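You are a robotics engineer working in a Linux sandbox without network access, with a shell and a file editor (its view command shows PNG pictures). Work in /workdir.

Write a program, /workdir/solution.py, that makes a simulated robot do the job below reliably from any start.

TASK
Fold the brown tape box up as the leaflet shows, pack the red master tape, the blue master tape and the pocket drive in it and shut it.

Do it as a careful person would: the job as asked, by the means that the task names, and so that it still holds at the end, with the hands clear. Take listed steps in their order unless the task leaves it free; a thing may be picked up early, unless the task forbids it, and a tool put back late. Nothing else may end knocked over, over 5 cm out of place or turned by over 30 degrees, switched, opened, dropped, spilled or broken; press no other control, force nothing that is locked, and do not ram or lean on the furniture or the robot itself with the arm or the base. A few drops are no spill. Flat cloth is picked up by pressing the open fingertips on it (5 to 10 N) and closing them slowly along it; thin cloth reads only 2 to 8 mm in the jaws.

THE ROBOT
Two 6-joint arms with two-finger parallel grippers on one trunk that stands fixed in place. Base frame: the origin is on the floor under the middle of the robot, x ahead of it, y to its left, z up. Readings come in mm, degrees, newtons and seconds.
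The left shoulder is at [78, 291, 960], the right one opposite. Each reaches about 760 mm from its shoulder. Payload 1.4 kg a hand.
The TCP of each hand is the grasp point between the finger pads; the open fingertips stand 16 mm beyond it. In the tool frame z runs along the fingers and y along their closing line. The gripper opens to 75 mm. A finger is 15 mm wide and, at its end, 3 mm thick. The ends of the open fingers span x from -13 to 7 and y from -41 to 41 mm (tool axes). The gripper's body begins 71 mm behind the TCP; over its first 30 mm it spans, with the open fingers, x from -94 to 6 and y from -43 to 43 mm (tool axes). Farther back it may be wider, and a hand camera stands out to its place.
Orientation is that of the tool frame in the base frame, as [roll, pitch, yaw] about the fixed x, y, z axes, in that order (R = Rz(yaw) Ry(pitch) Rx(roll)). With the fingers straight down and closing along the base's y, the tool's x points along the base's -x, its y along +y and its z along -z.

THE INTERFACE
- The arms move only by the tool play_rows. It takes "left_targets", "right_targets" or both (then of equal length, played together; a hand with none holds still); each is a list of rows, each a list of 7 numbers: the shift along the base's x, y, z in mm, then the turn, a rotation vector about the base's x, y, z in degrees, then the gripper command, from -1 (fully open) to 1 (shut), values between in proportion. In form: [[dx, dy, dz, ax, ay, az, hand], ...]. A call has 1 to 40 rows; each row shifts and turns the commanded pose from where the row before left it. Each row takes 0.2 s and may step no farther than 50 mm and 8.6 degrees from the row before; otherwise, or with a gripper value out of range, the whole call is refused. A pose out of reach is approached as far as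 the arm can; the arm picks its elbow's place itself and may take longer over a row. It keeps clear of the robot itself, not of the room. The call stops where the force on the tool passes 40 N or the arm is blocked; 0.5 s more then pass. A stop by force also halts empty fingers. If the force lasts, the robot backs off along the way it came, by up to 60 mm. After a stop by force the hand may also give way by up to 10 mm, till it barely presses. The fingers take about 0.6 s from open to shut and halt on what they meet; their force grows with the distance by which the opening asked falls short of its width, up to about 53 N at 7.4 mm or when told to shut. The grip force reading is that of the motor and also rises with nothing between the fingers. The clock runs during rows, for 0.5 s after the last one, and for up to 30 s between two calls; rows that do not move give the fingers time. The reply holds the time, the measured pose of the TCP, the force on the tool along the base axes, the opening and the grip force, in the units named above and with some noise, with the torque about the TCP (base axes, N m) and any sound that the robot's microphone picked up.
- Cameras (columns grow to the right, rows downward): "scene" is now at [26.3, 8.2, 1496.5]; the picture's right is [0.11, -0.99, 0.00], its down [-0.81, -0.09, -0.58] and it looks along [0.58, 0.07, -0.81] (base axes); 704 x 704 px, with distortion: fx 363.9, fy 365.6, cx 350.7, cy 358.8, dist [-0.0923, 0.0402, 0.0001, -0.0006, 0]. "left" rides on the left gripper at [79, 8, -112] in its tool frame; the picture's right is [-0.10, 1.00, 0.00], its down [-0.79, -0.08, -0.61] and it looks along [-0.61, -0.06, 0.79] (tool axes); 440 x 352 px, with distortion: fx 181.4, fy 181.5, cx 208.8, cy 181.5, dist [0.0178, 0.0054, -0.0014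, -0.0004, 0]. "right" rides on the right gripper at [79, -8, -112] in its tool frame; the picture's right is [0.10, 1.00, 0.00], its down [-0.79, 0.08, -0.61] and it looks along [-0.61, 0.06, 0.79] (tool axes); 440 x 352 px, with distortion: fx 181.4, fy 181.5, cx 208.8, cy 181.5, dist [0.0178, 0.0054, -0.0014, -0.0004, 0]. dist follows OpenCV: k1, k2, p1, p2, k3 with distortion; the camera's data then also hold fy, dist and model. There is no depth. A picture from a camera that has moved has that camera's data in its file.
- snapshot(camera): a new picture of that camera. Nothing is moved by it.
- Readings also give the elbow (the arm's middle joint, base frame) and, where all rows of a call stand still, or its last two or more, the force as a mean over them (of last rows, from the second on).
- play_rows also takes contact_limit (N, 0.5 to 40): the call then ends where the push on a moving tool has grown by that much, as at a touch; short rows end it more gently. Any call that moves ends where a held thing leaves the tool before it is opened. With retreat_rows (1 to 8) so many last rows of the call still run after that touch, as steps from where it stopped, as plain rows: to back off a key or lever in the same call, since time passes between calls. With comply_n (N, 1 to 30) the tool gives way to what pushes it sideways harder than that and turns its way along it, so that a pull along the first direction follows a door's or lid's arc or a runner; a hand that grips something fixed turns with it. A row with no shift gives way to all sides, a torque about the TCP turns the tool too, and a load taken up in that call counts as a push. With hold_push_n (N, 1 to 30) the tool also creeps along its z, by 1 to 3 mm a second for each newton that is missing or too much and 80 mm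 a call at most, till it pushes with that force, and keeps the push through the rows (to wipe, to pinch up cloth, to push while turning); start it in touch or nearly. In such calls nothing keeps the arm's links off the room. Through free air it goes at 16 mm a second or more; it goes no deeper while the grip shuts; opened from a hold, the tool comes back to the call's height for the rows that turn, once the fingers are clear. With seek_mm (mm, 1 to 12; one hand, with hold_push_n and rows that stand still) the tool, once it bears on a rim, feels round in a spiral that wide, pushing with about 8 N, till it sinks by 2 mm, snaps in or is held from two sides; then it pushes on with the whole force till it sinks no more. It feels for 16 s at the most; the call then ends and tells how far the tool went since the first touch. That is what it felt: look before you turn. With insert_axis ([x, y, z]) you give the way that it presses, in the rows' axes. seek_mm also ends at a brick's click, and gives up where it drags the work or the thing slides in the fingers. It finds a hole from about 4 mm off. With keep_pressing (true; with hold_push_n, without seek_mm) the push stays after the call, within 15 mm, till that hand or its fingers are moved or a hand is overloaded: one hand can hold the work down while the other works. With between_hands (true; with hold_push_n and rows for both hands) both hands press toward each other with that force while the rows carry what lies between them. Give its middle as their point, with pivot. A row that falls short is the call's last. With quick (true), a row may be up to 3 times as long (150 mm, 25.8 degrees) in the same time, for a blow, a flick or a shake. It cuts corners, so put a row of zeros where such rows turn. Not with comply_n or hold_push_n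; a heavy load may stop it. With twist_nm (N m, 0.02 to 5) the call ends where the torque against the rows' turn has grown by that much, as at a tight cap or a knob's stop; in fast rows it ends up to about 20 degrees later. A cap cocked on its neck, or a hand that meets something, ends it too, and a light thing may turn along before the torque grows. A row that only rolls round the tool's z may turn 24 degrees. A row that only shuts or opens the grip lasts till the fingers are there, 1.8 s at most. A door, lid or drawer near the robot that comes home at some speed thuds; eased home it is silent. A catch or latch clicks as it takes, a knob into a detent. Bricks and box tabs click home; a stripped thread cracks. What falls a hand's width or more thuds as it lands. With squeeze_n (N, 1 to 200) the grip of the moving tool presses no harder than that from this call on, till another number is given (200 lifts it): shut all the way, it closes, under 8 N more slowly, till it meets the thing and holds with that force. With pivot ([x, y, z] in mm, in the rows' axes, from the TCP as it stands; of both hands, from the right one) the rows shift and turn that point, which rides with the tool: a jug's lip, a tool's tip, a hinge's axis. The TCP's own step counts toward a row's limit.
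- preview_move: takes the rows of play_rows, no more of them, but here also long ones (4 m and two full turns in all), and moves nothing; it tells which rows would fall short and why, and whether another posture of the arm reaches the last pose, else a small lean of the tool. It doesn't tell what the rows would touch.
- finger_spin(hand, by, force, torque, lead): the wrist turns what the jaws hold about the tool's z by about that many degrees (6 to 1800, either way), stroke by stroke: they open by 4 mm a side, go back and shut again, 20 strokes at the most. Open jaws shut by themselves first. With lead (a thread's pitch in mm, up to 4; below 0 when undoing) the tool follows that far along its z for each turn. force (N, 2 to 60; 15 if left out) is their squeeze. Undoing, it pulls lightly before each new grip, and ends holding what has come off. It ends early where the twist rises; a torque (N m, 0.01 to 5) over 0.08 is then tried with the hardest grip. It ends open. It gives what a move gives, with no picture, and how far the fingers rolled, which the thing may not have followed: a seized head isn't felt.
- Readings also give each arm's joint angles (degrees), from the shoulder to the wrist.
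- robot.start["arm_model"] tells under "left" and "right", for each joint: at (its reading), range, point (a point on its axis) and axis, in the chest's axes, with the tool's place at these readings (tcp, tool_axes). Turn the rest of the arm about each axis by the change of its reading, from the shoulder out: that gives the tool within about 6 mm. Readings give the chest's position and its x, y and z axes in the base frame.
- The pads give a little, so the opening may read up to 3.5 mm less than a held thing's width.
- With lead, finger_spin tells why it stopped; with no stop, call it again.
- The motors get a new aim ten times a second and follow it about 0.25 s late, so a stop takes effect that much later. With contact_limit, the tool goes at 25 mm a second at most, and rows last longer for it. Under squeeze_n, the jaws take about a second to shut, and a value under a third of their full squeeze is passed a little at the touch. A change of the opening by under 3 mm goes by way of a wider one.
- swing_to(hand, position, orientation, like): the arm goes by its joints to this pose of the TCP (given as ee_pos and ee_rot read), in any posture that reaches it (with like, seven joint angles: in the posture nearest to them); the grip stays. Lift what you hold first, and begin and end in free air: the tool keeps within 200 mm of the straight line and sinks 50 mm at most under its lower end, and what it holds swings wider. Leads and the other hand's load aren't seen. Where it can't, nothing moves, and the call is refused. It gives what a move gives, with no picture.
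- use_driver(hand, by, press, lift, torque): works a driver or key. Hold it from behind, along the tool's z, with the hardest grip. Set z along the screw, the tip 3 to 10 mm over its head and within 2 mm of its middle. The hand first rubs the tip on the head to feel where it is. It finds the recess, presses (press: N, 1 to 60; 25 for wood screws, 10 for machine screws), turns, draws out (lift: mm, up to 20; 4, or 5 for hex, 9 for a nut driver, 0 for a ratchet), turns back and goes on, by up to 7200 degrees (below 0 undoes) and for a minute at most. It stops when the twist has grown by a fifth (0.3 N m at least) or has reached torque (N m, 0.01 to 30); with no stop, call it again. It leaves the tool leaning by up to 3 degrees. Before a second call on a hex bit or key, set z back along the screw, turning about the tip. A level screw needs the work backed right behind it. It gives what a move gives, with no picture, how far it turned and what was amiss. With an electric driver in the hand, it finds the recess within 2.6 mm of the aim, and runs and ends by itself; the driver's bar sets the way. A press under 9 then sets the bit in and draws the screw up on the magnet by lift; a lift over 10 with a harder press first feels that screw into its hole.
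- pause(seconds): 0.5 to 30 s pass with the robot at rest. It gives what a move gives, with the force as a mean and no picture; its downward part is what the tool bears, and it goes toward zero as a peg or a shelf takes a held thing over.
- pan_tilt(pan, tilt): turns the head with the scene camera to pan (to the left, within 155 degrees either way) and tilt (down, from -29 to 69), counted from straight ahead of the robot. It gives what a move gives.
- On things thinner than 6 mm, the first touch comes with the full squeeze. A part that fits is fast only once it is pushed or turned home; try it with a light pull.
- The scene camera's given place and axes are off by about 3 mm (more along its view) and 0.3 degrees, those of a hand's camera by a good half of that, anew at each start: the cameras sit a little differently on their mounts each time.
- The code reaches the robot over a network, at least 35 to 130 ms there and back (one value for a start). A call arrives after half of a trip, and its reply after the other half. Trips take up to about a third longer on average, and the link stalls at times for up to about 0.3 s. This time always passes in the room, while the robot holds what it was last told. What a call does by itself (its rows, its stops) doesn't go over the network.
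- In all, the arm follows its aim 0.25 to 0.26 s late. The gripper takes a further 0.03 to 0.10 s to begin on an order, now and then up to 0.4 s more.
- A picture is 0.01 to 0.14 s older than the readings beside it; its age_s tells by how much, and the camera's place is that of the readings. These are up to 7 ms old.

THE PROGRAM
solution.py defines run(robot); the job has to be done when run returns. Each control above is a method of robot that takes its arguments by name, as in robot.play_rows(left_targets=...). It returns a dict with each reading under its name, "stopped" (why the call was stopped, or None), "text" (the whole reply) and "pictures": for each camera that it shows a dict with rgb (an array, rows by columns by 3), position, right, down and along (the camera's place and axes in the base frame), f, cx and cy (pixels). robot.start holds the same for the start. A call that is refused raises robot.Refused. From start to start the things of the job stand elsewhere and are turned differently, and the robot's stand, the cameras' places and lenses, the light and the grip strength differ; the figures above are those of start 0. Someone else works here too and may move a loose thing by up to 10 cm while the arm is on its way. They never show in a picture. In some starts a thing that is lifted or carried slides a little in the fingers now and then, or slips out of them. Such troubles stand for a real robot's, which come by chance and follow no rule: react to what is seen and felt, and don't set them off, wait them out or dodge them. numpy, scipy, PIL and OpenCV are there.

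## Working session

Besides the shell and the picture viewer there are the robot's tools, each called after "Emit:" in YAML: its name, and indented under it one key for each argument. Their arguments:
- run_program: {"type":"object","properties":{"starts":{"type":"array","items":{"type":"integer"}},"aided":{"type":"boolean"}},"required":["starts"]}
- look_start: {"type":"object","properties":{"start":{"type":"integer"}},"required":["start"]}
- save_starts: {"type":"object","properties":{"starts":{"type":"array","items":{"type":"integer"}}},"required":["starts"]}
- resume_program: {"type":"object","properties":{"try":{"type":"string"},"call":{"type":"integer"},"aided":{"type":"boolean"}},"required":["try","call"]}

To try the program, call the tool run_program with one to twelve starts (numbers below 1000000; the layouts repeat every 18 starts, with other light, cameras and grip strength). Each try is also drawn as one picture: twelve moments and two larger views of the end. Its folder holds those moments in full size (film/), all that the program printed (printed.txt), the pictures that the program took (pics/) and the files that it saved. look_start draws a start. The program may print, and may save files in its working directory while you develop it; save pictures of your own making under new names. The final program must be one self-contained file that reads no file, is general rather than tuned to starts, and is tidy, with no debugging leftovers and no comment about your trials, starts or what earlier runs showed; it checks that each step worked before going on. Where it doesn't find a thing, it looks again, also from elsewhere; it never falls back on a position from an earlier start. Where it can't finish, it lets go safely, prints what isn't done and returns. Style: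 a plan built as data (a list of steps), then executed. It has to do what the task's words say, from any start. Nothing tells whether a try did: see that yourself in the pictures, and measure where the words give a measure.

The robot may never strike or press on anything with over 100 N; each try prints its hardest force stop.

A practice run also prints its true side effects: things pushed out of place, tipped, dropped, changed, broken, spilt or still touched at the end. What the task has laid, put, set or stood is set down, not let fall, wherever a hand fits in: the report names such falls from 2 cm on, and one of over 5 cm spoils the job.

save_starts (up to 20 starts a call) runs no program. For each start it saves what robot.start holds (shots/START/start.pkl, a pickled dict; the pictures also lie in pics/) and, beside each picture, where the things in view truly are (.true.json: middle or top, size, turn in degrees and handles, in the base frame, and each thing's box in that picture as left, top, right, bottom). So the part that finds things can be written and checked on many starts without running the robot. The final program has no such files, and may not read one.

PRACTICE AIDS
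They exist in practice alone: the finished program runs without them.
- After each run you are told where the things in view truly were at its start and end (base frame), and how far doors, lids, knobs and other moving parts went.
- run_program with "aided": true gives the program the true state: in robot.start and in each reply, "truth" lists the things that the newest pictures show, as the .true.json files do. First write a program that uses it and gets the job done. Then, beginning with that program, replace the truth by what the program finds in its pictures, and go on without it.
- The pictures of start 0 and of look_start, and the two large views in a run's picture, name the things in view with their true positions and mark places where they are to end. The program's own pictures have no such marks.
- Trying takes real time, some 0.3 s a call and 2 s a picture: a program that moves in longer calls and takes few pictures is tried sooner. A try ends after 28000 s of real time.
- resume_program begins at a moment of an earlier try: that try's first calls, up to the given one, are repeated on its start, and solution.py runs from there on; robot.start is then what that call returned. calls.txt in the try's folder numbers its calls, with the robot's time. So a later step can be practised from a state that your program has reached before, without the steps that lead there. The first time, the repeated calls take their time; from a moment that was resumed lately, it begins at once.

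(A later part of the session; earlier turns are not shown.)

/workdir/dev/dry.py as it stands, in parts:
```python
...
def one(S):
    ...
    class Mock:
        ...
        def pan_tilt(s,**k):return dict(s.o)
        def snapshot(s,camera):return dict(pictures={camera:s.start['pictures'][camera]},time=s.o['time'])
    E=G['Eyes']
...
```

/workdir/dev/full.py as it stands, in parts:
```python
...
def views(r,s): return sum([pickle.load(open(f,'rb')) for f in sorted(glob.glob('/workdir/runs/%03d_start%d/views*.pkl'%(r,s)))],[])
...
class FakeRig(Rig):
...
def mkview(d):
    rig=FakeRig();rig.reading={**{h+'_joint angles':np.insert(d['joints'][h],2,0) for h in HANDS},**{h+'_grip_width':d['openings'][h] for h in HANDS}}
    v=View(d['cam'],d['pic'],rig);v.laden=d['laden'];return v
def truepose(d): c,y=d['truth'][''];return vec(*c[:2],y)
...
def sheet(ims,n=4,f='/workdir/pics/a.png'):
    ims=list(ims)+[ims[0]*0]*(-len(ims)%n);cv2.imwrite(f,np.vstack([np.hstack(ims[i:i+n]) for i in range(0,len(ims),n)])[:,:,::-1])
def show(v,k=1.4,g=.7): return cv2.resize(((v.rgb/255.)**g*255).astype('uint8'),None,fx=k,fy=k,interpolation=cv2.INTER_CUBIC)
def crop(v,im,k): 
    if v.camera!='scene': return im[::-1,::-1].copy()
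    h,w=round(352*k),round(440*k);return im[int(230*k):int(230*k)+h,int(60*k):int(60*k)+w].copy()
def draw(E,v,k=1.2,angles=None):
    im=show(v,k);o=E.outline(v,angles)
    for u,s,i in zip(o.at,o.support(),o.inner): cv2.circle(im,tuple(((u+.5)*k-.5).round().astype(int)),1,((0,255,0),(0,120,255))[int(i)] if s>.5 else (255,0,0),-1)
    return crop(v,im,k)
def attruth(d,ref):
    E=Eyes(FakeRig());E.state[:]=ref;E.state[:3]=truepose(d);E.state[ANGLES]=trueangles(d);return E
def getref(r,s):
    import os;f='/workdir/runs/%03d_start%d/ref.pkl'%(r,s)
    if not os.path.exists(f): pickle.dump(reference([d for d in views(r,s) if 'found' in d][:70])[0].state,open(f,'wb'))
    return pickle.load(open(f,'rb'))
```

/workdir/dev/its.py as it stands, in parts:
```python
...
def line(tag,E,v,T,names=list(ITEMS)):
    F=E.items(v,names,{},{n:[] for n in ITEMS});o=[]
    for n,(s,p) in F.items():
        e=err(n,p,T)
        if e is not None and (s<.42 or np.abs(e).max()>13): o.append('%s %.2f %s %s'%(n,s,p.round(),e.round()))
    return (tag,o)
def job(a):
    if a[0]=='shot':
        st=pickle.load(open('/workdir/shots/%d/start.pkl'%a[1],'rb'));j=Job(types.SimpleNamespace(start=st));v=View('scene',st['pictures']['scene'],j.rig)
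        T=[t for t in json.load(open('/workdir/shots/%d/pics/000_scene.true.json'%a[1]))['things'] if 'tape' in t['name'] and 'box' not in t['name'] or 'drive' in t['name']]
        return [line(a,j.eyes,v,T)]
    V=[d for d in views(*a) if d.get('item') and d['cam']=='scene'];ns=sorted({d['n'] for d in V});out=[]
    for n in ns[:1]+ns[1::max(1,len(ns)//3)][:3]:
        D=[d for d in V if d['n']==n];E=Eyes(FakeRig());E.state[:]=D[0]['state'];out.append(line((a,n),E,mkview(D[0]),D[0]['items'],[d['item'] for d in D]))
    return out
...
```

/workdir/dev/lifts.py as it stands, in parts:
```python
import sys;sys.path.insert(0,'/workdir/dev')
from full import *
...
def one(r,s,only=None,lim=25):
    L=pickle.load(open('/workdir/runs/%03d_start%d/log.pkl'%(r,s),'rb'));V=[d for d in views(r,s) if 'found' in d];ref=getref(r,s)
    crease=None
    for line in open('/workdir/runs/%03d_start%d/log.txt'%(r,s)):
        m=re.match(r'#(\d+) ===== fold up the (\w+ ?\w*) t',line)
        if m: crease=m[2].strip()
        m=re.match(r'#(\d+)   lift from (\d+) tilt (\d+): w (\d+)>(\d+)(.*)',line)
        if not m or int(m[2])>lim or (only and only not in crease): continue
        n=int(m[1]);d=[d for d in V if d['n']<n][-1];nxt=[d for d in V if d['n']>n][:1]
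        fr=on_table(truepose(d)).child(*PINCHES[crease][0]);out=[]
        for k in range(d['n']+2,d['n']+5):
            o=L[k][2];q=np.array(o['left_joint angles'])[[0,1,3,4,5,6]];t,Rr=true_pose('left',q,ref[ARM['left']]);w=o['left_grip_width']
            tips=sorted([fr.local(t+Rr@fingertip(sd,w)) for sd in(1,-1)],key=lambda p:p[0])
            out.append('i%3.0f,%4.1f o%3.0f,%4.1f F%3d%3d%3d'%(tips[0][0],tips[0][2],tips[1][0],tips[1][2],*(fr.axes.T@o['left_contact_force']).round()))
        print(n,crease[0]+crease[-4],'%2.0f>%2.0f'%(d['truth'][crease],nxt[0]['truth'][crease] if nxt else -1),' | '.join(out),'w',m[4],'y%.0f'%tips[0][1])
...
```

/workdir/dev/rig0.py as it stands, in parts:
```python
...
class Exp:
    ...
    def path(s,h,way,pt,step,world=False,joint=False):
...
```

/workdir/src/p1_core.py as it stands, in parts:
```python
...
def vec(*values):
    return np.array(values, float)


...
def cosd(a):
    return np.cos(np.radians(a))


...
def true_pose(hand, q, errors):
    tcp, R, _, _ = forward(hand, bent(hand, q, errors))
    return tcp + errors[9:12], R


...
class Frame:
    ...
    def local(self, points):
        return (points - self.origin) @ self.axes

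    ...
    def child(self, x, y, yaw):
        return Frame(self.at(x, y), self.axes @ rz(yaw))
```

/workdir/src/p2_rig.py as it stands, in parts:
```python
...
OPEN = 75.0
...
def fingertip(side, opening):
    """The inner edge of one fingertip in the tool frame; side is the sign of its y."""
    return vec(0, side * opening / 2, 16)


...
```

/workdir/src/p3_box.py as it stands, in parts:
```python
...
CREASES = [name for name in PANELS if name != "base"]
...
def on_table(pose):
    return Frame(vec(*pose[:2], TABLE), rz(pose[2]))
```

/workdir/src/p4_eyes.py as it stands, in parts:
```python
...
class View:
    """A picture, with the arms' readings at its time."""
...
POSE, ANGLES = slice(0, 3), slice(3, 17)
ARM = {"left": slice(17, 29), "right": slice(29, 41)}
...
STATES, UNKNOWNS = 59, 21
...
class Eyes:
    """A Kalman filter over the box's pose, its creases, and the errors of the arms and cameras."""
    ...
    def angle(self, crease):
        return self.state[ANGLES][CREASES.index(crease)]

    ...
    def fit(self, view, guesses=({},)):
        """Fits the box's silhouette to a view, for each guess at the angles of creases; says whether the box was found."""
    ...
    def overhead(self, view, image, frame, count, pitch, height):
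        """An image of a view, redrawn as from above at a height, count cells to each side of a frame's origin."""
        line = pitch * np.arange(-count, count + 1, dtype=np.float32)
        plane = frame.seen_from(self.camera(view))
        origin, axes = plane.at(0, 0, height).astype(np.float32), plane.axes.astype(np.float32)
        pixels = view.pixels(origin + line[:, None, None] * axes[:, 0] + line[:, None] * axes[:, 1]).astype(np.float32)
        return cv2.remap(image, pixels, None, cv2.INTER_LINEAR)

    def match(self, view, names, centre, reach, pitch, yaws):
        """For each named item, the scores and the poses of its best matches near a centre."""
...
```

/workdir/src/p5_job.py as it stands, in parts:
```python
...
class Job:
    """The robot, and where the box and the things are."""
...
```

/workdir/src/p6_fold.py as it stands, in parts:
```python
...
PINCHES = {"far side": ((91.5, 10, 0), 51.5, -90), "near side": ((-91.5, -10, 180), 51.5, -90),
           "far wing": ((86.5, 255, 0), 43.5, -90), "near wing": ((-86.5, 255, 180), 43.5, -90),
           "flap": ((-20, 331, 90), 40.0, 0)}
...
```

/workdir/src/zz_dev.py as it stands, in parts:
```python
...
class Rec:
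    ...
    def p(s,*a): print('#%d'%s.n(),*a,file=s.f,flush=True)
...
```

```bash
cd /workdir && cat > /tmp/v.py <<'EOF'
import sys;sys.path.insert(0,'/workdir/dev')
from full import *
ims=[]
for s,ns in ((20,(753,756)),(68,(623,626)),(63,(99999,))):
    V=views(52,s)
    for n in ns:
        d=min([d for d in V if 'item' in d],key=lambda d:abs(d['n']-n));v=mkview(d);E=Eyes(FakeRig());E.state[:]=d['state']
        im=E.overhead(v,((v.rgb/255.)**.6*255).astype('uint8'),on_table((480,-280,0)),200,1.0,0)[::-1,::-1].copy()
        cv2.putText(im,'%d #%d %s'%(s,d['n'],d['cam']),(5,15),0,.5,(255,255,0));ims.append(im)
        if v.camera!='scene' and s==68: ims.append(cv2.resize(show(v),(401,401)))
sheet(ims,3)
EOF
python3 /tmp/v.py; grep -v ' f\[' runs/052_start63/log.txt | cut -c1-150 | sed -n '1,30p;/far wing t=/,$p'
```

```text
#0 ===== find the box and the things t=0 box(299,153,0)-14/0 
#3 desk 152.5
#16 ===== put the things aside t=24 
#19 item r red tape 0.76 [ 229. -148.  126.] [ 0.3 -0.4 -1. ]
#21 slid r want [ 355 -215   16] is [ 391 -214   17] F [-4  2 17] w0  
#26   dragged red tape [ 395. -218.  130.]
#29 item r pocket drive 0.64 [ 461. -120.  160.] [ 1.3  2.4 -3. ]
#32 grasp r want [ 223 -225    6] is [ 222 -225    5] F [ 0 -1  1] w49  
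#35 put r want [ 271 -430    6] is [ 271 -431    8] F [1 0 4] w49  
#39 ===== fold up the far side t=67 
#48   lift from 0 tilt 53: w 68>8 [ 0 -2  2] box(300,152,0)-14/0 fS=12
#58   lift from 11 tilt 53: w 64>11 [ 1 -2  2] box(291,155,0)-15/0 fS=19
#69   lift from 17 tilt 53: w 66>45 [ 0 -1  2] box(278,157,0)-16/0 fS=73
#80   lift from 41 tilt 53: w 58>13 [ 0 -3  3] fS=134
#90   over from 78 w 38/38 [ 2. -2. 21.] box(268,159,0)-16/0 fS=147 fFE=-24 fBE=-25
#96 look l  far side 86 0.92 0.69 s1 n166 d[ 0.9 -2.6 -1.8] fS:97/86
#96 ===== fold up the near side t=176 box(274,159,0)-15/0 fS=86 fFE=-8 fBE=-9
#104   moved box(388,132,1)22/0 
#113   lift from 1 tilt 43: w 64>11 [5 0 3] box(386,129,0)22/0 nS=12
#124   lift from 13 tilt 43: w 64>47 [ 5 -1  4] box(392,131,0)22/0 nS=57
#135   lift from 26 tilt 43: w 64>40 [ 2 -2  4] box(399,131,0)22/0 nS=79
#141 look l  near side 42 0.59 0.62 s0 n115 d[-1.7 -1.4  0.8] 
#146   lift from 42 tilt 41: w 58>14 [ 3 -1  3] box(398,130,0)22/0 nS=130
#152 look l  near side 75 0.53 0.59 s3 n153 d[ 0.4 -0.4  1.1] 
#155   (the force on the tool passed)
#158   stopped stopped in row 17 (left hand): the force on the to box(400,133,0)22/0 nS=73
#161 look s  near side 69 0.60 0.79 s2 n177 d[3.4 0.  0.1] nS:69/73
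#167   over from 75 w 35/35 [-5. -2. 17.] box(401,133,0)22/0 nS=145 nFE=-20 nBE=-21
#171 look s  near side 85 0.46 0.68 s1 n178 d[14.3  4.8  0.5] nS:69/85
#173 look l  near side 85 0.92 0.66 s14 n180 d[7.2 0.8 0.1] nS:98/85
#267 ===== fold up the far wing t=520 box(387,130,0)15/0 
#276   lift from 0 tilt 53: w 63>13 [-1  0  3] box(386,129,1)16/0 fW=17
#286   lift from 15 tilt 53: w 65>14 [1 0 3] box(378,122,1)18/0 fW=21
#302   lift from 19 tilt 53: w 65>35 [ 0 -2  3] box(373,115,1)20/0 fW=81
#318   lift from 42 tilt 31: w 58>19 [-1 -1  3] box(373,114,1)21/0 fW=119
#322 look r    0.82 0.70 s10 n279 d[-1.2 -0.6  0.3] fW:42/66
#327   moved box(386,25,1)8/0 fW=66
#336   over from 67 w 18/19 [ 1. -0. 18.] box(387,25,1)8/0 fW=155
#342 ===== fold up the near wing t=652 fW=90
#350 look s FAILED overview  0.43 0.37 s1 n511 d[161. 313. -11.] 
#352 look s FAILED overview  0.43 0.37 s1 n510 d[157. 313. -11.] 
#352 TROUBLE the box is not to be seen box(443,9,0)13/0 
#357 look s FAILED overview  0.43 0.37 s1 n511 d[157. 313. -11.] 
#359 look s FAILED overview  0.43 0.37 s1 n508 d[157. 313. -11.] 
#359 TROUBLE the box is not to be seen 
#361 END 
#361 wall 637 sim 679.9
```

View /workdir/pics/a.png

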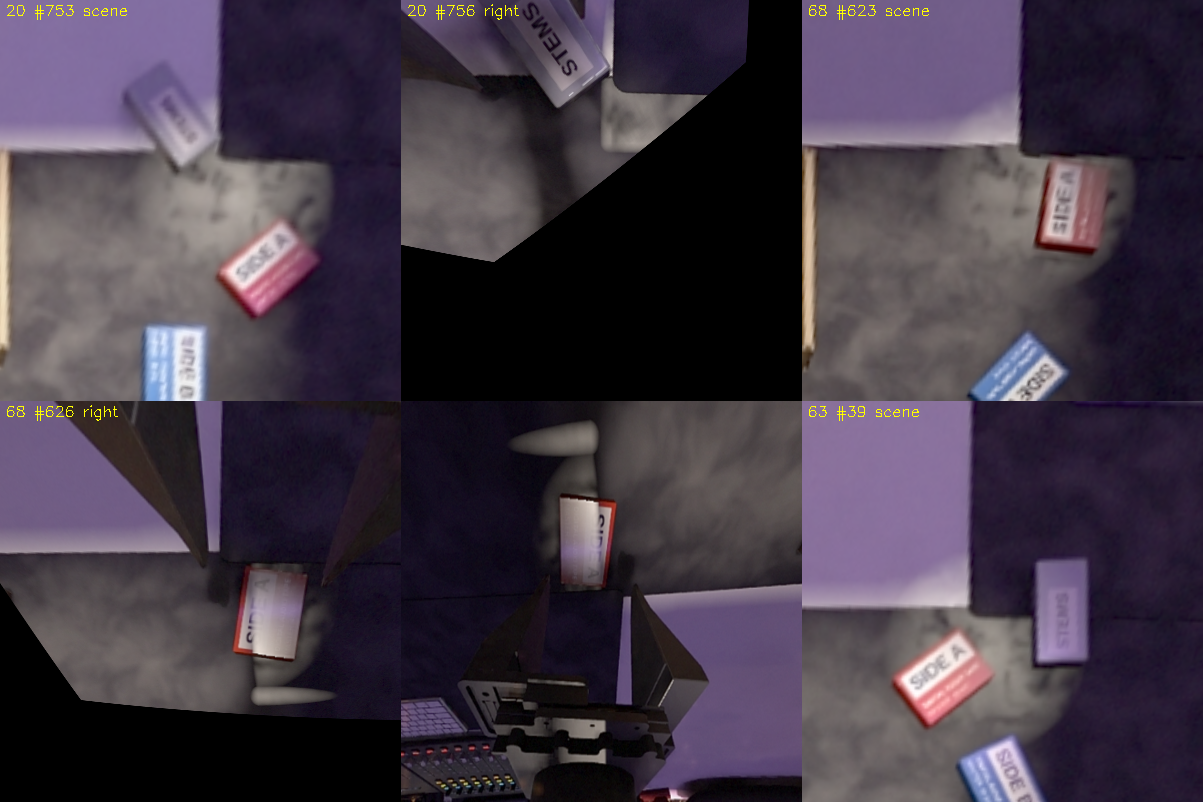

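```bash
cd /workdir && cat > /tmp/v.py <<'EOF'
import sys;sys.path.insert(0,'/workdir/dev')
from full import *
ims=[]
for s in range(18):
    st=pickle.load(open('shots/%d/start.pkl'%s,'rb'));j=Job(types.SimpleNamespace(start=st));v=View('scene',st['pictures']['scene'],j.rig)
    im=j.eyes.overhead(v,((v.rgb/255.)**.6*255).astype('uint8'),on_table((520,-200,0)),125,2.6,0)[::-1,::-1].copy()
    for y in range(-500,101,100): u=int(125-(y+200)/2.6);cv2.line(im,(u,0),(u,6),(255,255,0))
    for x in range(200,801,100): u=int(125-(x-520)/2.6);cv2.line(im,(0,u),(6,u),(255,255,0))
    cv2.putText(im,'%d'%s,(10,22),0,.5,(255,255,0));ims.append(im)
sheet(ims,6)
EOF
python3 /tmp/v.py
```

```text
(no output)
```

View /workdir/pics/a.png

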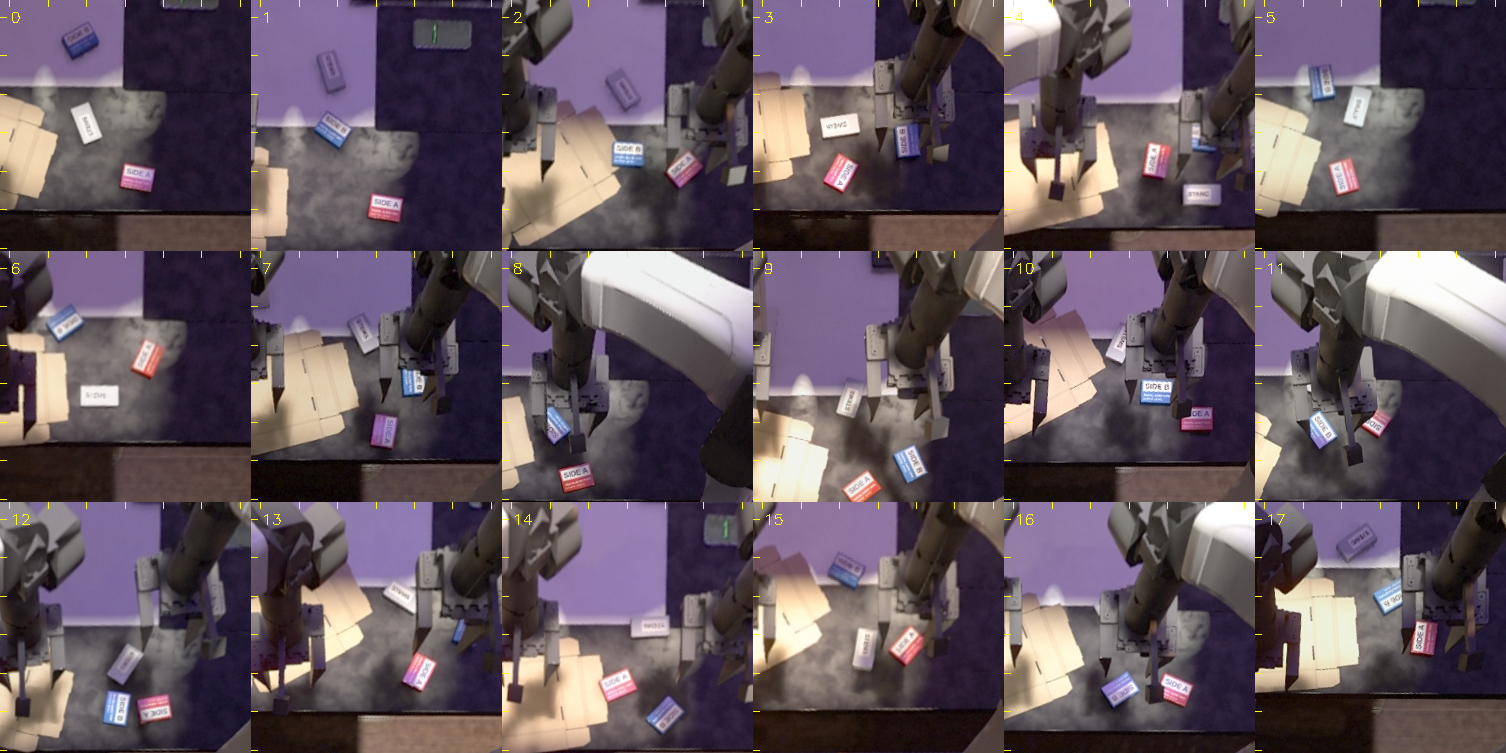

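```bash
cd /workdir && cat > dev/replay.py <<'EOF'
import sys;sys.path.insert(0,'/workdir/dev')
from full import *
def refit(d,guesses=None):
    E=Eyes(FakeRig());E.state[:]=d['prior'][0];E.covariance=d['prior'][1].astype(float);E.covariance=(E.covariance+E.covariance.T)/2+1e-6*np.eye(STATES);v=mkview(d)
    ok=E.fit(v,guesses or d['guesses']);return E,v,ok
EOF
cat > /tmp/v.py <<'EOF'
import sys;sys.path.insert(0,'/workdir/dev')
from replay import *
ims=[]
for s,n in ((68,76),(66,88),(63,173)):
    d=[d for d in views(52,s) if d['n']==n][-1];E,v,ok=refit(d);ref=getref(52,s)
    print(s,n,ok,d['tag'],E.angle(d['tag']),d['truth'][d['tag']],d['guesses'],E.pose-truepose(d))
    ims+=[crop(v,show(v,1.2),1.2),draw(E,v),draw(attruth(d,ref),v)]
sheet(ims,3)
EOF
python3 /tmp/v.py
```

```text
68 76 True far side 87.43306766306817 85.4 [{'far side': np.float64(82.0)}, {'far side': np.float64(77.28818824569117)}, {'far side': np.float64(95.0)}] [-2.9  1.2  0.1]
66 88 True far side 95.14991382169228 77.4 [{'far side': np.float64(82.0)}, {'far side': np.float64(76.7363792047465)}, {'far side': np.float64(95.0)}] [ 8.3  0.5 -0.5]
63 173 True near side 87.05363113861196 85.4 [{'near side': np.float64(82.0)}, {'near side': np.float64(74.72353108944503)}, {'near side': np.float64(95.0)}] [5.9 0.9 0.6]
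```

View /workdir/pics/a.png

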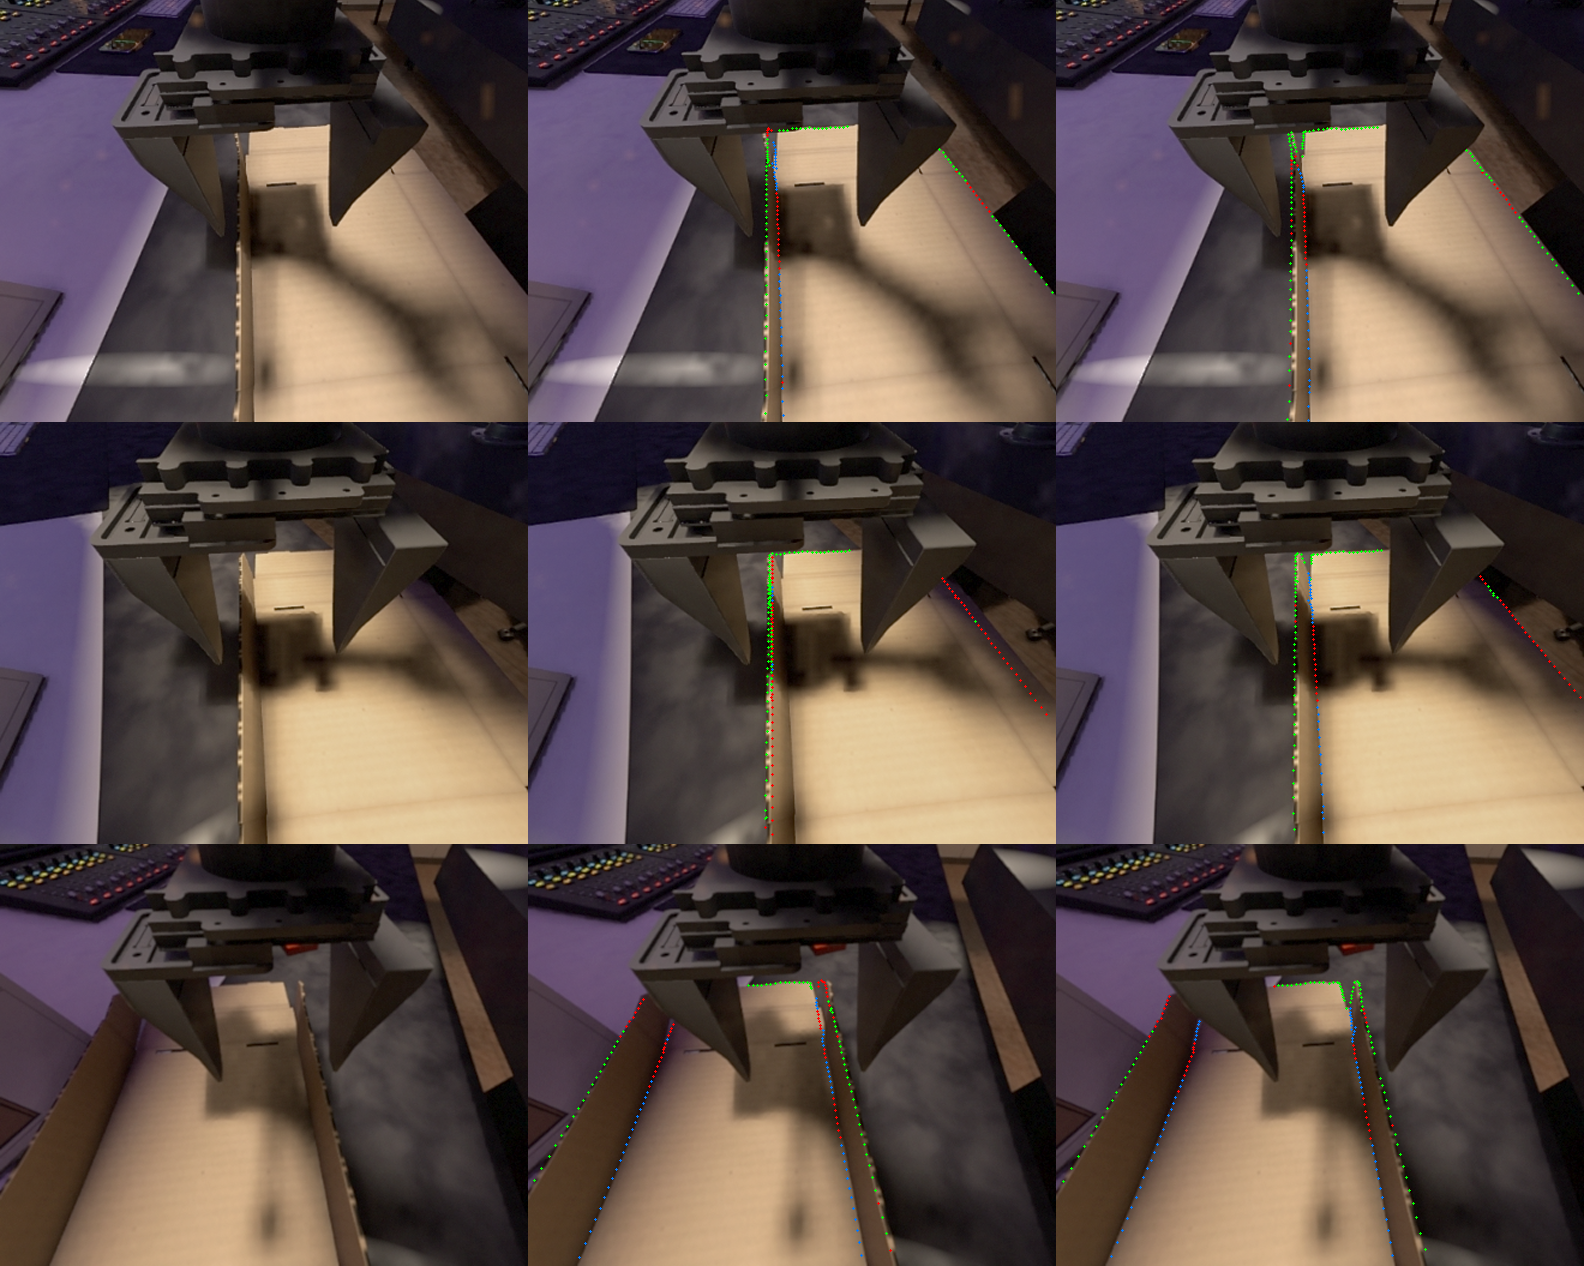

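```bash
cd /workdir && cat > /tmp/h.py <<'EOF'
import sys;sys.path.insert(0,'/workdir/dev')
from full import *
import re
for s in (20,68,63,66):
    L=pickle.load(open('/workdir/runs/052_start%d/log.pkl'%s,'rb'));V=[d for d in views(52,s) if 'found' in d];last=None
    for line in open('/workdir/runs/052_start%d/log.txt'%s):
        m=re.match(r'#(\d+) ===== fold up the (\w+ ?\w*) t',line)
        if m: crease=m[2].strip();cnt=0
        m=re.match(r'#(\d+)   (lift|over) from (\d+)',line)
        if not m: continue
        cnt+=1
        if cnt>3: continue
        n=int(m[1]);d=[d for d in V if d['n']<n][-1];fr=on_table(d['state'][:3]).child(*PINCHES[crease][0]);span=PINCHES[crease][1];angle=max(0,d['state'][ANGLES][CREASES.index(crease)])
        inset = min(22 + angle / 2, span + 1, OPEN - 6 - span * cosd(angle) - 6 * np.clip((angle - 15) / 30, 0, 1));out=[]
        for k in (d['n'],d['n']+1,d['n']+2):
            o=L[k][2]
            if 'left_joint angles' not in o: o=L[k-1][2]
            q=np.array(o['left_joint angles'])[[0,1,3,4,5,6]];t,Rr=true_pose('left',q,d['state'][ARM['left']]);w=o['left_grip_width']
            tips=sorted([fr.local(t+Rr@fingertip(sd,w)) for sd in(1,-1)],key=lambda p:p[0]);out.append(tips[0]+vec(inset,0,0))
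        print(s,crease,m[2],m[3],out[1].round(),out[2].round(),'tilt %.1f'%(tips[1][2]-tips[0][2]),np.round(o['left_contact_force']),q.round())
EOF
python3 /tmp/h.py
```

```text
20 far side lift 0 [-1. -0. 15.] [-2.  1.  3.] tilt -3.3 [-6.  1. 19.] [ 29.  76.  32.  76.  89. -28.]
20 far side lift 4 [-1. -1. 15.] [ 0. -1.  3.] tilt -3.4 [-4.  0. 18.] [ 22.  67.  51.  66.  89. -46.]
20 far side lift 18 [-1. -1. 14.] [-2.  2.  3.] tilt -3.7 [-1. -2. 15.] [ 22.  65.  54.  66.  90. -46.]
20 near side lift 0 [ 1.  1. 14.] [ 4. -1.  4.] tilt -2.2 [ 1.  1. 23.] [ 47.  36. 110.  36.  92. -19.]
20 near side lift 10 [ 0. -1. 15.] [2. 1. 4.] tilt -2.3 [ 1.  1. 18.] [ 47.  36. 110.  36.  92. -19.]
20 near side lift 24 [-0. -0. 14.] [ 2. -1.  5.] tilt -2.3 [-0.  2. 18.] [ 45.  37. 108.  37.  92. -19.]
20 far wing lift 0 [-1. -1. 17.] [-0. -2.  4.] tilt -3.8 [-7. -2. 20.] [ -9.  44.  94.  46.  90. -85.]
20 far wing lift 1 [-1. -1. 17.] [ 1. -2.  3.] tilt -3.8 [-4. -2. 22.] [ -9.  45.  93.  47.  90. -86.]
20 far wing lift 1 [-0. -1. 17.] [-0. -1.  4.] tilt -3.6 [-3. -3. 21.] [ -9.  45.  93.  47.  90. -86.]
20 near wing lift 0 [ 1.  1. 13.] [3. 1. 4.] tilt -2.7 [ 3.  0. 26.] [ 24.  20. 138.  23.  92. -51.]
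20 near wing lift 1 [ 0.  0. 12.] [2. 0. 4.] tilt -2.4 [ 1.  1. 25.] [ 24.  20. 138.  23.  92. -50.]
20 near wing lift 15 [-1.  0. 12.] [3. 0. 4.] tilt -2.6 [ 1.  1. 21.] [ 24.  20. 137.  24.  92. -52.]
20 flap lift 0 [-0. -0. 13.] [ 2. -1.  4.] tilt -2.6 [-0. -3. 24.] [-10.  36. 110.  36.  89.   3.]
20 flap lift 18 [-8. -1. 12.] [-4.  1.  4.] tilt -2.5 [ 0. -2. 19.] [ -9.  36. 111.  36.  89.   5.]
20 flap over 71 [-3. -0. 11.] [1. 0. 5.] tilt -2.5 [ 0. -2. 19.] [ -7.  36. 110.  36.  89.   6.]
68 far side lift 0 [-0. -0. 16.] [-2.  1.  1.] tilt -3.9 [-4.  0. 18.] [ 35.  53.  77.  48.  88. -50.]
68 far side lift 10 [-0.  1. 15.] [ 0. -0.  2.] tilt -3.3 [-2. -1. 16.] [ 34.  54.  76.  48.  88. -51.]
68 far side lift 34 [-1. -0. 16.] [-0.  0.  2.] tilt -3.1 [ 0. -1. 15.] [ 36.  51.  80.  46.  88. -50.]
68 near side lift 0 [ 0.  1. 16.] [ 5. -0.  4.] tilt -1.7 [ 3.  0. 23.] [ 51.  34. 112.  29.  91. -20.]
68 near side lift 3 [ 1. -1. 16.] [ 5. -1.  4.] tilt -1.7 [ 3.  1. 23.] [ 51.  34. 113.  29.  91. -19.]
68 near side lift 12 [-0. -4. 15.] [ 4. -2.  5.] tilt -1.7 [ 3.  0. 17.] [ 50.  34. 112.  30.  91. -20.]
68 far wing lift 0 [-8.  3.  7.] [-8.  1.  2.] tilt -6.1 [-2. -1. 19.] [ -9.  41.  99.  39.  89. -90.]
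68 far wing lift 4 [-9.  2. 10.] [-8.  1.  6.] tilt -6.6 [-5. -2. 21.] [ -9.  42.  98.  41.  90. -90.]
68 far wing lift 6 [-7.  3. 11.] [-7.  1.  5.] tilt -5.4 [-3. -1. 22.] [ -9.  39. 102.  38.  90. -88.]
68 near wing lift 0 [ 7. -6.  6.] [10. -6.  0.] tilt -0.6 [-4. -3. 28.] [ 27.  20. 138.  19.  92. -52.]
68 near wing lift 0 [ 8. -6.  6.] [12. -7. -0.] tilt -0.2 [-2. -1. 26.] [ 28.  20. 138.  19.  91. -51.]
68 near wing lift 2 [ 6. -6.  6.] [10. -8.  0.] tilt -0.8 [-2. -1. 28.] [ 28.  20. 139.  19.  92. -50.]
68 flap lift 0 [ 1.  3. 13.] [3. 4. 1.] tilt -2.2 [ 0. -2. 18.] [ -9.  35. 111.  30.  88.   1.]
68 flap lift 14 [-4.  1. 14.] [-2.  3.  2.] tilt -2.2 [-2. -1. 16.] [ -8.  35. 111.  30.  88.   2.]
68 flap over 76 [ 2. -1. 16.] [3. 1. 2.] tilt -2.3 [ 1. -0. 17.] [ -6.  35. 110.  30.  88.   4.]
63 far side lift 0 [-1. -0. 14.] [ 0. -2.  2.] tilt -3.5 [-6.  0. 19.] [ 30.  45.  93.  47.  89. -70.]
63 far side lift 11 [ 0.  1. 13.] [ 1. -2.  2.] tilt -3.5 [-6.  2. 15.] [ 30.  45.  92.  47.  88. -70.]
63 far side lift 17 [ 0.  1. 14.] [ 0. -1.  2.] tilt -3.6 [-3.  2. 15.] [ 31.  43.  96.  46.  89. -70.]
63 near side lift 1 [ 2. -2. 14.] [ 5. -0.  3.] tilt -1.5 [ 1.  0. 22.] [ 47.  35. 110.  36.  90. -17.]
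63 near side lift 13 [ 2. -1. 13.] [ 5. -1.  4.] tilt -1.3 [-2.  1. 17.] [ 47.  36. 110.  36.  90. -17.]
63 near side lift 26 [ 0. -2. 14.] [ 3. -2.  4.] tilt -1.5 [-2.  1. 16.] [ 46.  36. 109.  37.  90. -18.]
63 far wing lift 0 [-2.  1. 13.] [-0. -0.  3.] tilt -4.0 [-4. -2. 21.] [-10.  42. 100.  44.  89. -81.]
63 far wing lift 15 [-4.  2. 11.] [2. 0. 3.] tilt -3.6 [-6. -2. 16.] [-10.  40. 102.  43.  89. -80.]
63 far wing lift 19 [-3.  3. 11.] [ 0. -2.  3.] tilt -3.3 [-5. -2. 16.] [ -9.  37. 108.  40.  90. -77.]
66 far side lift 0 [-0. -1. 14.] [-1. -2. -1.] tilt -4.2 [-3. -0. 20.] [ 28.  58.  69.  58.  90. -81.]
66 far side lift 3 [-1.  0. 14.] [ 0. -3. -1.] tilt -3.6 [-2.  0. 18.] [ 28.  58.  68.  58.  90. -80.]
66 far side lift 6 [-0.  0. 15.] [-2. -1.  0.] tilt -4.4 [-5.  1. 18.] [ 28.  57.  70.  58.  90. -81.]
66 near side lift 0 [ 2. -0. 15.] [4. 1. 1.] tilt -1.7 [ 2.  1. 20.] [ 48.  37. 107.  36.  92. -25.]
66 near side lift 0 [ 2. -0. 15.] [4. 0. 2.] tilt -1.9 [ 1.  2. 19.] [ 48.  37. 107.  36.  92. -25.]
66 near side lift 11 [ 2. -1. 15.] [ 4. -3.  2.] tilt -1.9 [ 3. -0. 17.] [ 48.  37. 107.  37.  92. -24.]
```

```bash
cd /workdir && cp -r src /tmp/src_052 && cat dev/its.py; cat dev/dry.py; python3 - <<'EOF'
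import pickle
L=pickle.load(open('runs/052_start68/log.pkl','rb'));last=None
for n,(name,k,o) in enumerate(L):
    for t in o.get('truth') or []:
        if 'right lid wing' in t['name'] and n>450 and (last is None or abs(t['now']-last)>.8): print(n,name,round(t['now'],1),end='; ');last=t['now']
EOF
```

```text
import sys;sys.path.insert(0,'/workdir/dev')
from full import *
import json
from multiprocessing import Pool
def err(name,pose,T):
    T=[t for t in T if ('drive' in t['name'])==('drive' in name)]
    if not T: return None
    t=min(T,key=lambda t:np.hypot(*(pose[:2]-t['centre'][:2])));return np.r_[pose[:2]-t['centre'][:2],wrap(pose[2]-t['yaw'],180)]
def line(tag,E,v,T,names=list(ITEMS)):
    F=E.items(v,names,{},{n:[] for n in ITEMS});o=[]
    for n,(s,p) in F.items():
        e=err(n,p,T)
        if e is not None and (s<.42 or np.abs(e).max()>13): o.append('%s %.2f %s %s'%(n,s,p.round(),e.round()))
    return (tag,o)
def job(a):
    if a[0]=='shot':
        st=pickle.load(open('/workdir/shots/%d/start.pkl'%a[1],'rb'));j=Job(types.SimpleNamespace(start=st));v=View('scene',st['pictures']['scene'],j.rig)
        T=[t for t in json.load(open('/workdir/shots/%d/pics/000_scene.true.json'%a[1]))['things'] if 'tape' in t['name'] and 'box' not in t['name'] or 'drive' in t['name']]
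        return [line(a,j.eyes,v,T)]
    V=[d for d in views(*a) if d.get('item') and d['cam']=='scene'];ns=sorted({d['n'] for d in V});out=[]
    for n in ns[:1]+ns[1::max(1,len(ns)//3)][:3]:
        D=[d for d in V if d['n']==n];E=Eyes(FakeRig());E.state[:]=D[0]['state'];out.append(line((a,n),E,mkview(D[0]),D[0]['items'],[d['item'] for d in D]))
    return out
if __name__=='__main__':
    A=[(int(r),int(s)) for r,s in (re.findall(r'\d+',f.split('/')[-2]) for f in sorted(glob.glob('/workdir/runs/%s_*/views00.pkl'%sys.argv[1])))]
    cv2.setNumThreads(1);n=0
    for out in Pool(2).imap(job,A):
        for tag,o in out:
            n+=1
            if o: print(tag,o)
    print(n,'views')
import pickle,json,os,sys,types,numpy as np
os.makedirs('/tmp/dry',exist_ok=True);os.chdir('/tmp/dry')
EDGE={9:150,**{s:200 for s in(1,2,8,11,12,14)},4:250,16:250,6:350,17:350}
def one(S):
    M=types.ModuleType('sol');G=M.__dict__
    exec(compile(open('/workdir/solution.py').read(),'solution.py','exec'),G);vec=G['vec']
    T=json.load(open(f'/workdir/shots/{S}/pics/000_scene.true.json'))['things']
    b=[t for t in T if t['name']=='brown tape box'][0];its=sorted([t for t in T if 'box' not in t['name']],key=lambda t:'drive' not in t['name'])
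    W=dict(pose=vec(*b['centre'][:2],b['yaw']),items={n:vec(*t['centre'][:2],t['yaw']) for n,t in zip(G['ITEMS'],its)},held=None,ang={});notes=[]
    for n in G['ITEMS']: W['items'].setdefault(n,vec(500,-200,0))
    class Mock:
        class Refused(Exception):pass
        def __init__(s):
            s.start=pickle.load(open(f'/workdir/shots/{S}/start.pkl','rb'))
            s.P={h:list(G['forward'](h,np.array(s.start[h+'_joint angles'])[[0,1,3,4,5,6]])[:2]) for h in('left','right')};s.o=dict(s.start,stopped=None,text='')
        def play_rows(s,**k):
            o=dict(s.o)
            for h in('left','right'):
                rows=k.get(h+'_targets') or []
                for r in rows:
                    assert len(rows)<=40 and np.linalg.norm(r[:3])<=50 and np.linalg.norm(r[3:6])<=8.6 and abs(r[6])<=1,r
                    s.P[h]=[s.P[h][0]+r[:3],G['turn'](r[3:6])@s.P[h][1]];q,e=G['inverse'](h,*s.P[h])
                    o[h+'_joint angles']=[*q[:2],0,*q[2:]];o[h+'_grip_width']=37.5*(1-r[6])
                    if h=='right' and r[6]==1 and W['held']: o[h+'_grip_width']=G['ITEMS'][W['held']][1]
            o['time']+=.2*max(len(k.get(h+'_targets') or []) for h in('left','right'))+.6;s.o=o;return dict(o)
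        def swing_to(s,hand,position,orientation,like=None):
            s.P[hand]=[np.array(position),G['Rotation'].from_euler('xyz',orientation,degrees=True).as_matrix()];return s.play_rows(**{hand+'_targets':[[0]*6+[1-s.o[hand+'_grip_width']/37.5]]})
        def pause(s,seconds):s.o['time']+=seconds;return dict(s.o)
        def pan_tilt(s,**k):return dict(s.o)
        def snapshot(s,camera):return dict(pictures={camera:s.start['pictures'][camera]},time=s.o['time'])
    E=G['Eyes']
    def fit(s,v,g=({},),**k):
        s.state[:3]=W['pose']
        for crease,a in g[0].items(): s.folded(crease,W['ang'].get(crease,a))
        return True
    E.fit=E.locate=fit;E.take=lambda s,c:types.SimpleNamespace(camera=c);E.desk_edge=lambda s,v:EDGE.get(S,300)
    om=E.moved
    def moved(s,pose=None,spread=4):
        if pose is not None: W['pose']=pose.copy()
    E.moved=moved
    E.items=lambda s,v,names,*a,**k:{n:(.6,W['items'][n].copy()) for n in names}
    def refine(s,v,n,*a,**k):
        if v.camera=='right': W['held']=n
        return .6,W['items'][n].copy()
    E.refine=refine
    def wrapf(name,after,holder=None):
        f=getattr(holder,name) if holder else G[name]
        def g(*a,**k): r=f(*a,**k);after(*a,**k);return r
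        setattr(holder,name,g) if holder else G.__setitem__(name,g)
    def slid(rig,hand,goal,shift,*a):
        if hand=='left': notes.append('dragbox');W['pose'][:2]+=shift[:2]
        else: W['items'][W['held']][:2]+=shift[:2];notes.append('drag')
        W['held']=None
    def put(job,n,goal,*a): W['items'][n]=vec(*goal.place[:2],0);W['held']=None;notes.append('put')
    def stroked(p,a,*_):
        c=[n for n,v in G['PINCHES'].items() if v[0]==p.spot][0];W['ang'][c]=5 if a<2 else 22 if a<15 else 40 if a<30 else 65 if a<55 else 98
        if a<2: notes.append('%s:%d'%(G['SHORT'][c],p.lean(p.job.box)))
    wrapf('slide',slid);wrapf('set_down',put);wrapf('stroke',stroked,G['Pinch'])
    o_at=G['Rig'].order_for;seen={}
    def order_for(self,hand,goal):
        r=o_at(self,hand,goal);q=self.wanted[hand];p,R=G['true_pose'](hand,q,self.errors[hand]);e=np.linalg.norm(G['turn_of'](R@goal.axes.T));d=np.linalg.norm(p+R@goal.point-goal.place)
        if (e>3 or d>2) and goal.place[2]<815:
            f=sys._getframe();st=[]
            while f: st.append(f.f_code.co_name);f=f.f_back
            key=[n for n in st if n not in('order_for','orders_for','play','move','go','travel','approach','follow','g','<genexpr>')][0]+':'+hand[0];seen[key]=np.maximum(seen.get(key,0),(round(e),round(d)))
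        return r
    G['Rig'].order_for=order_for;G['DRY']=True;G['print']=lambda *a,**k:print(*a,**k) if 'file' in k else None
    G['check']=G['check_item']=G['keep']=lambda *a,**k:None
    if os.path.exists('/workdir/dev/dry_more.py'): exec(open('/workdir/dev/dry_more.py').read(),dict(G=G,W=W,E=E))
    G['run'](Mock());t=open('log.txt').read()
    print(S,t[t.index('Traceback'):] if 'Traceback' in t else t.splitlines()[-1].split('sim')[1][:4],*notes,{k:v.tolist() for k,v in seen.items()},*{l.split(' ',1)[1] for l in t.splitlines() if 'TROUBLE' in l})
for S in map(int,sys.argv[1:]) if sys.argv[1:] else range(18): one(S)
451 play_rows 60.0; 452 play_rows 150.9; 454 play_rows 87.9; 496 play_rows 80.8; 497 play_rows 82.2; 719 play_rows 84.8; 720 play_rows 86.9; 729 play_rows 87.9; 
```

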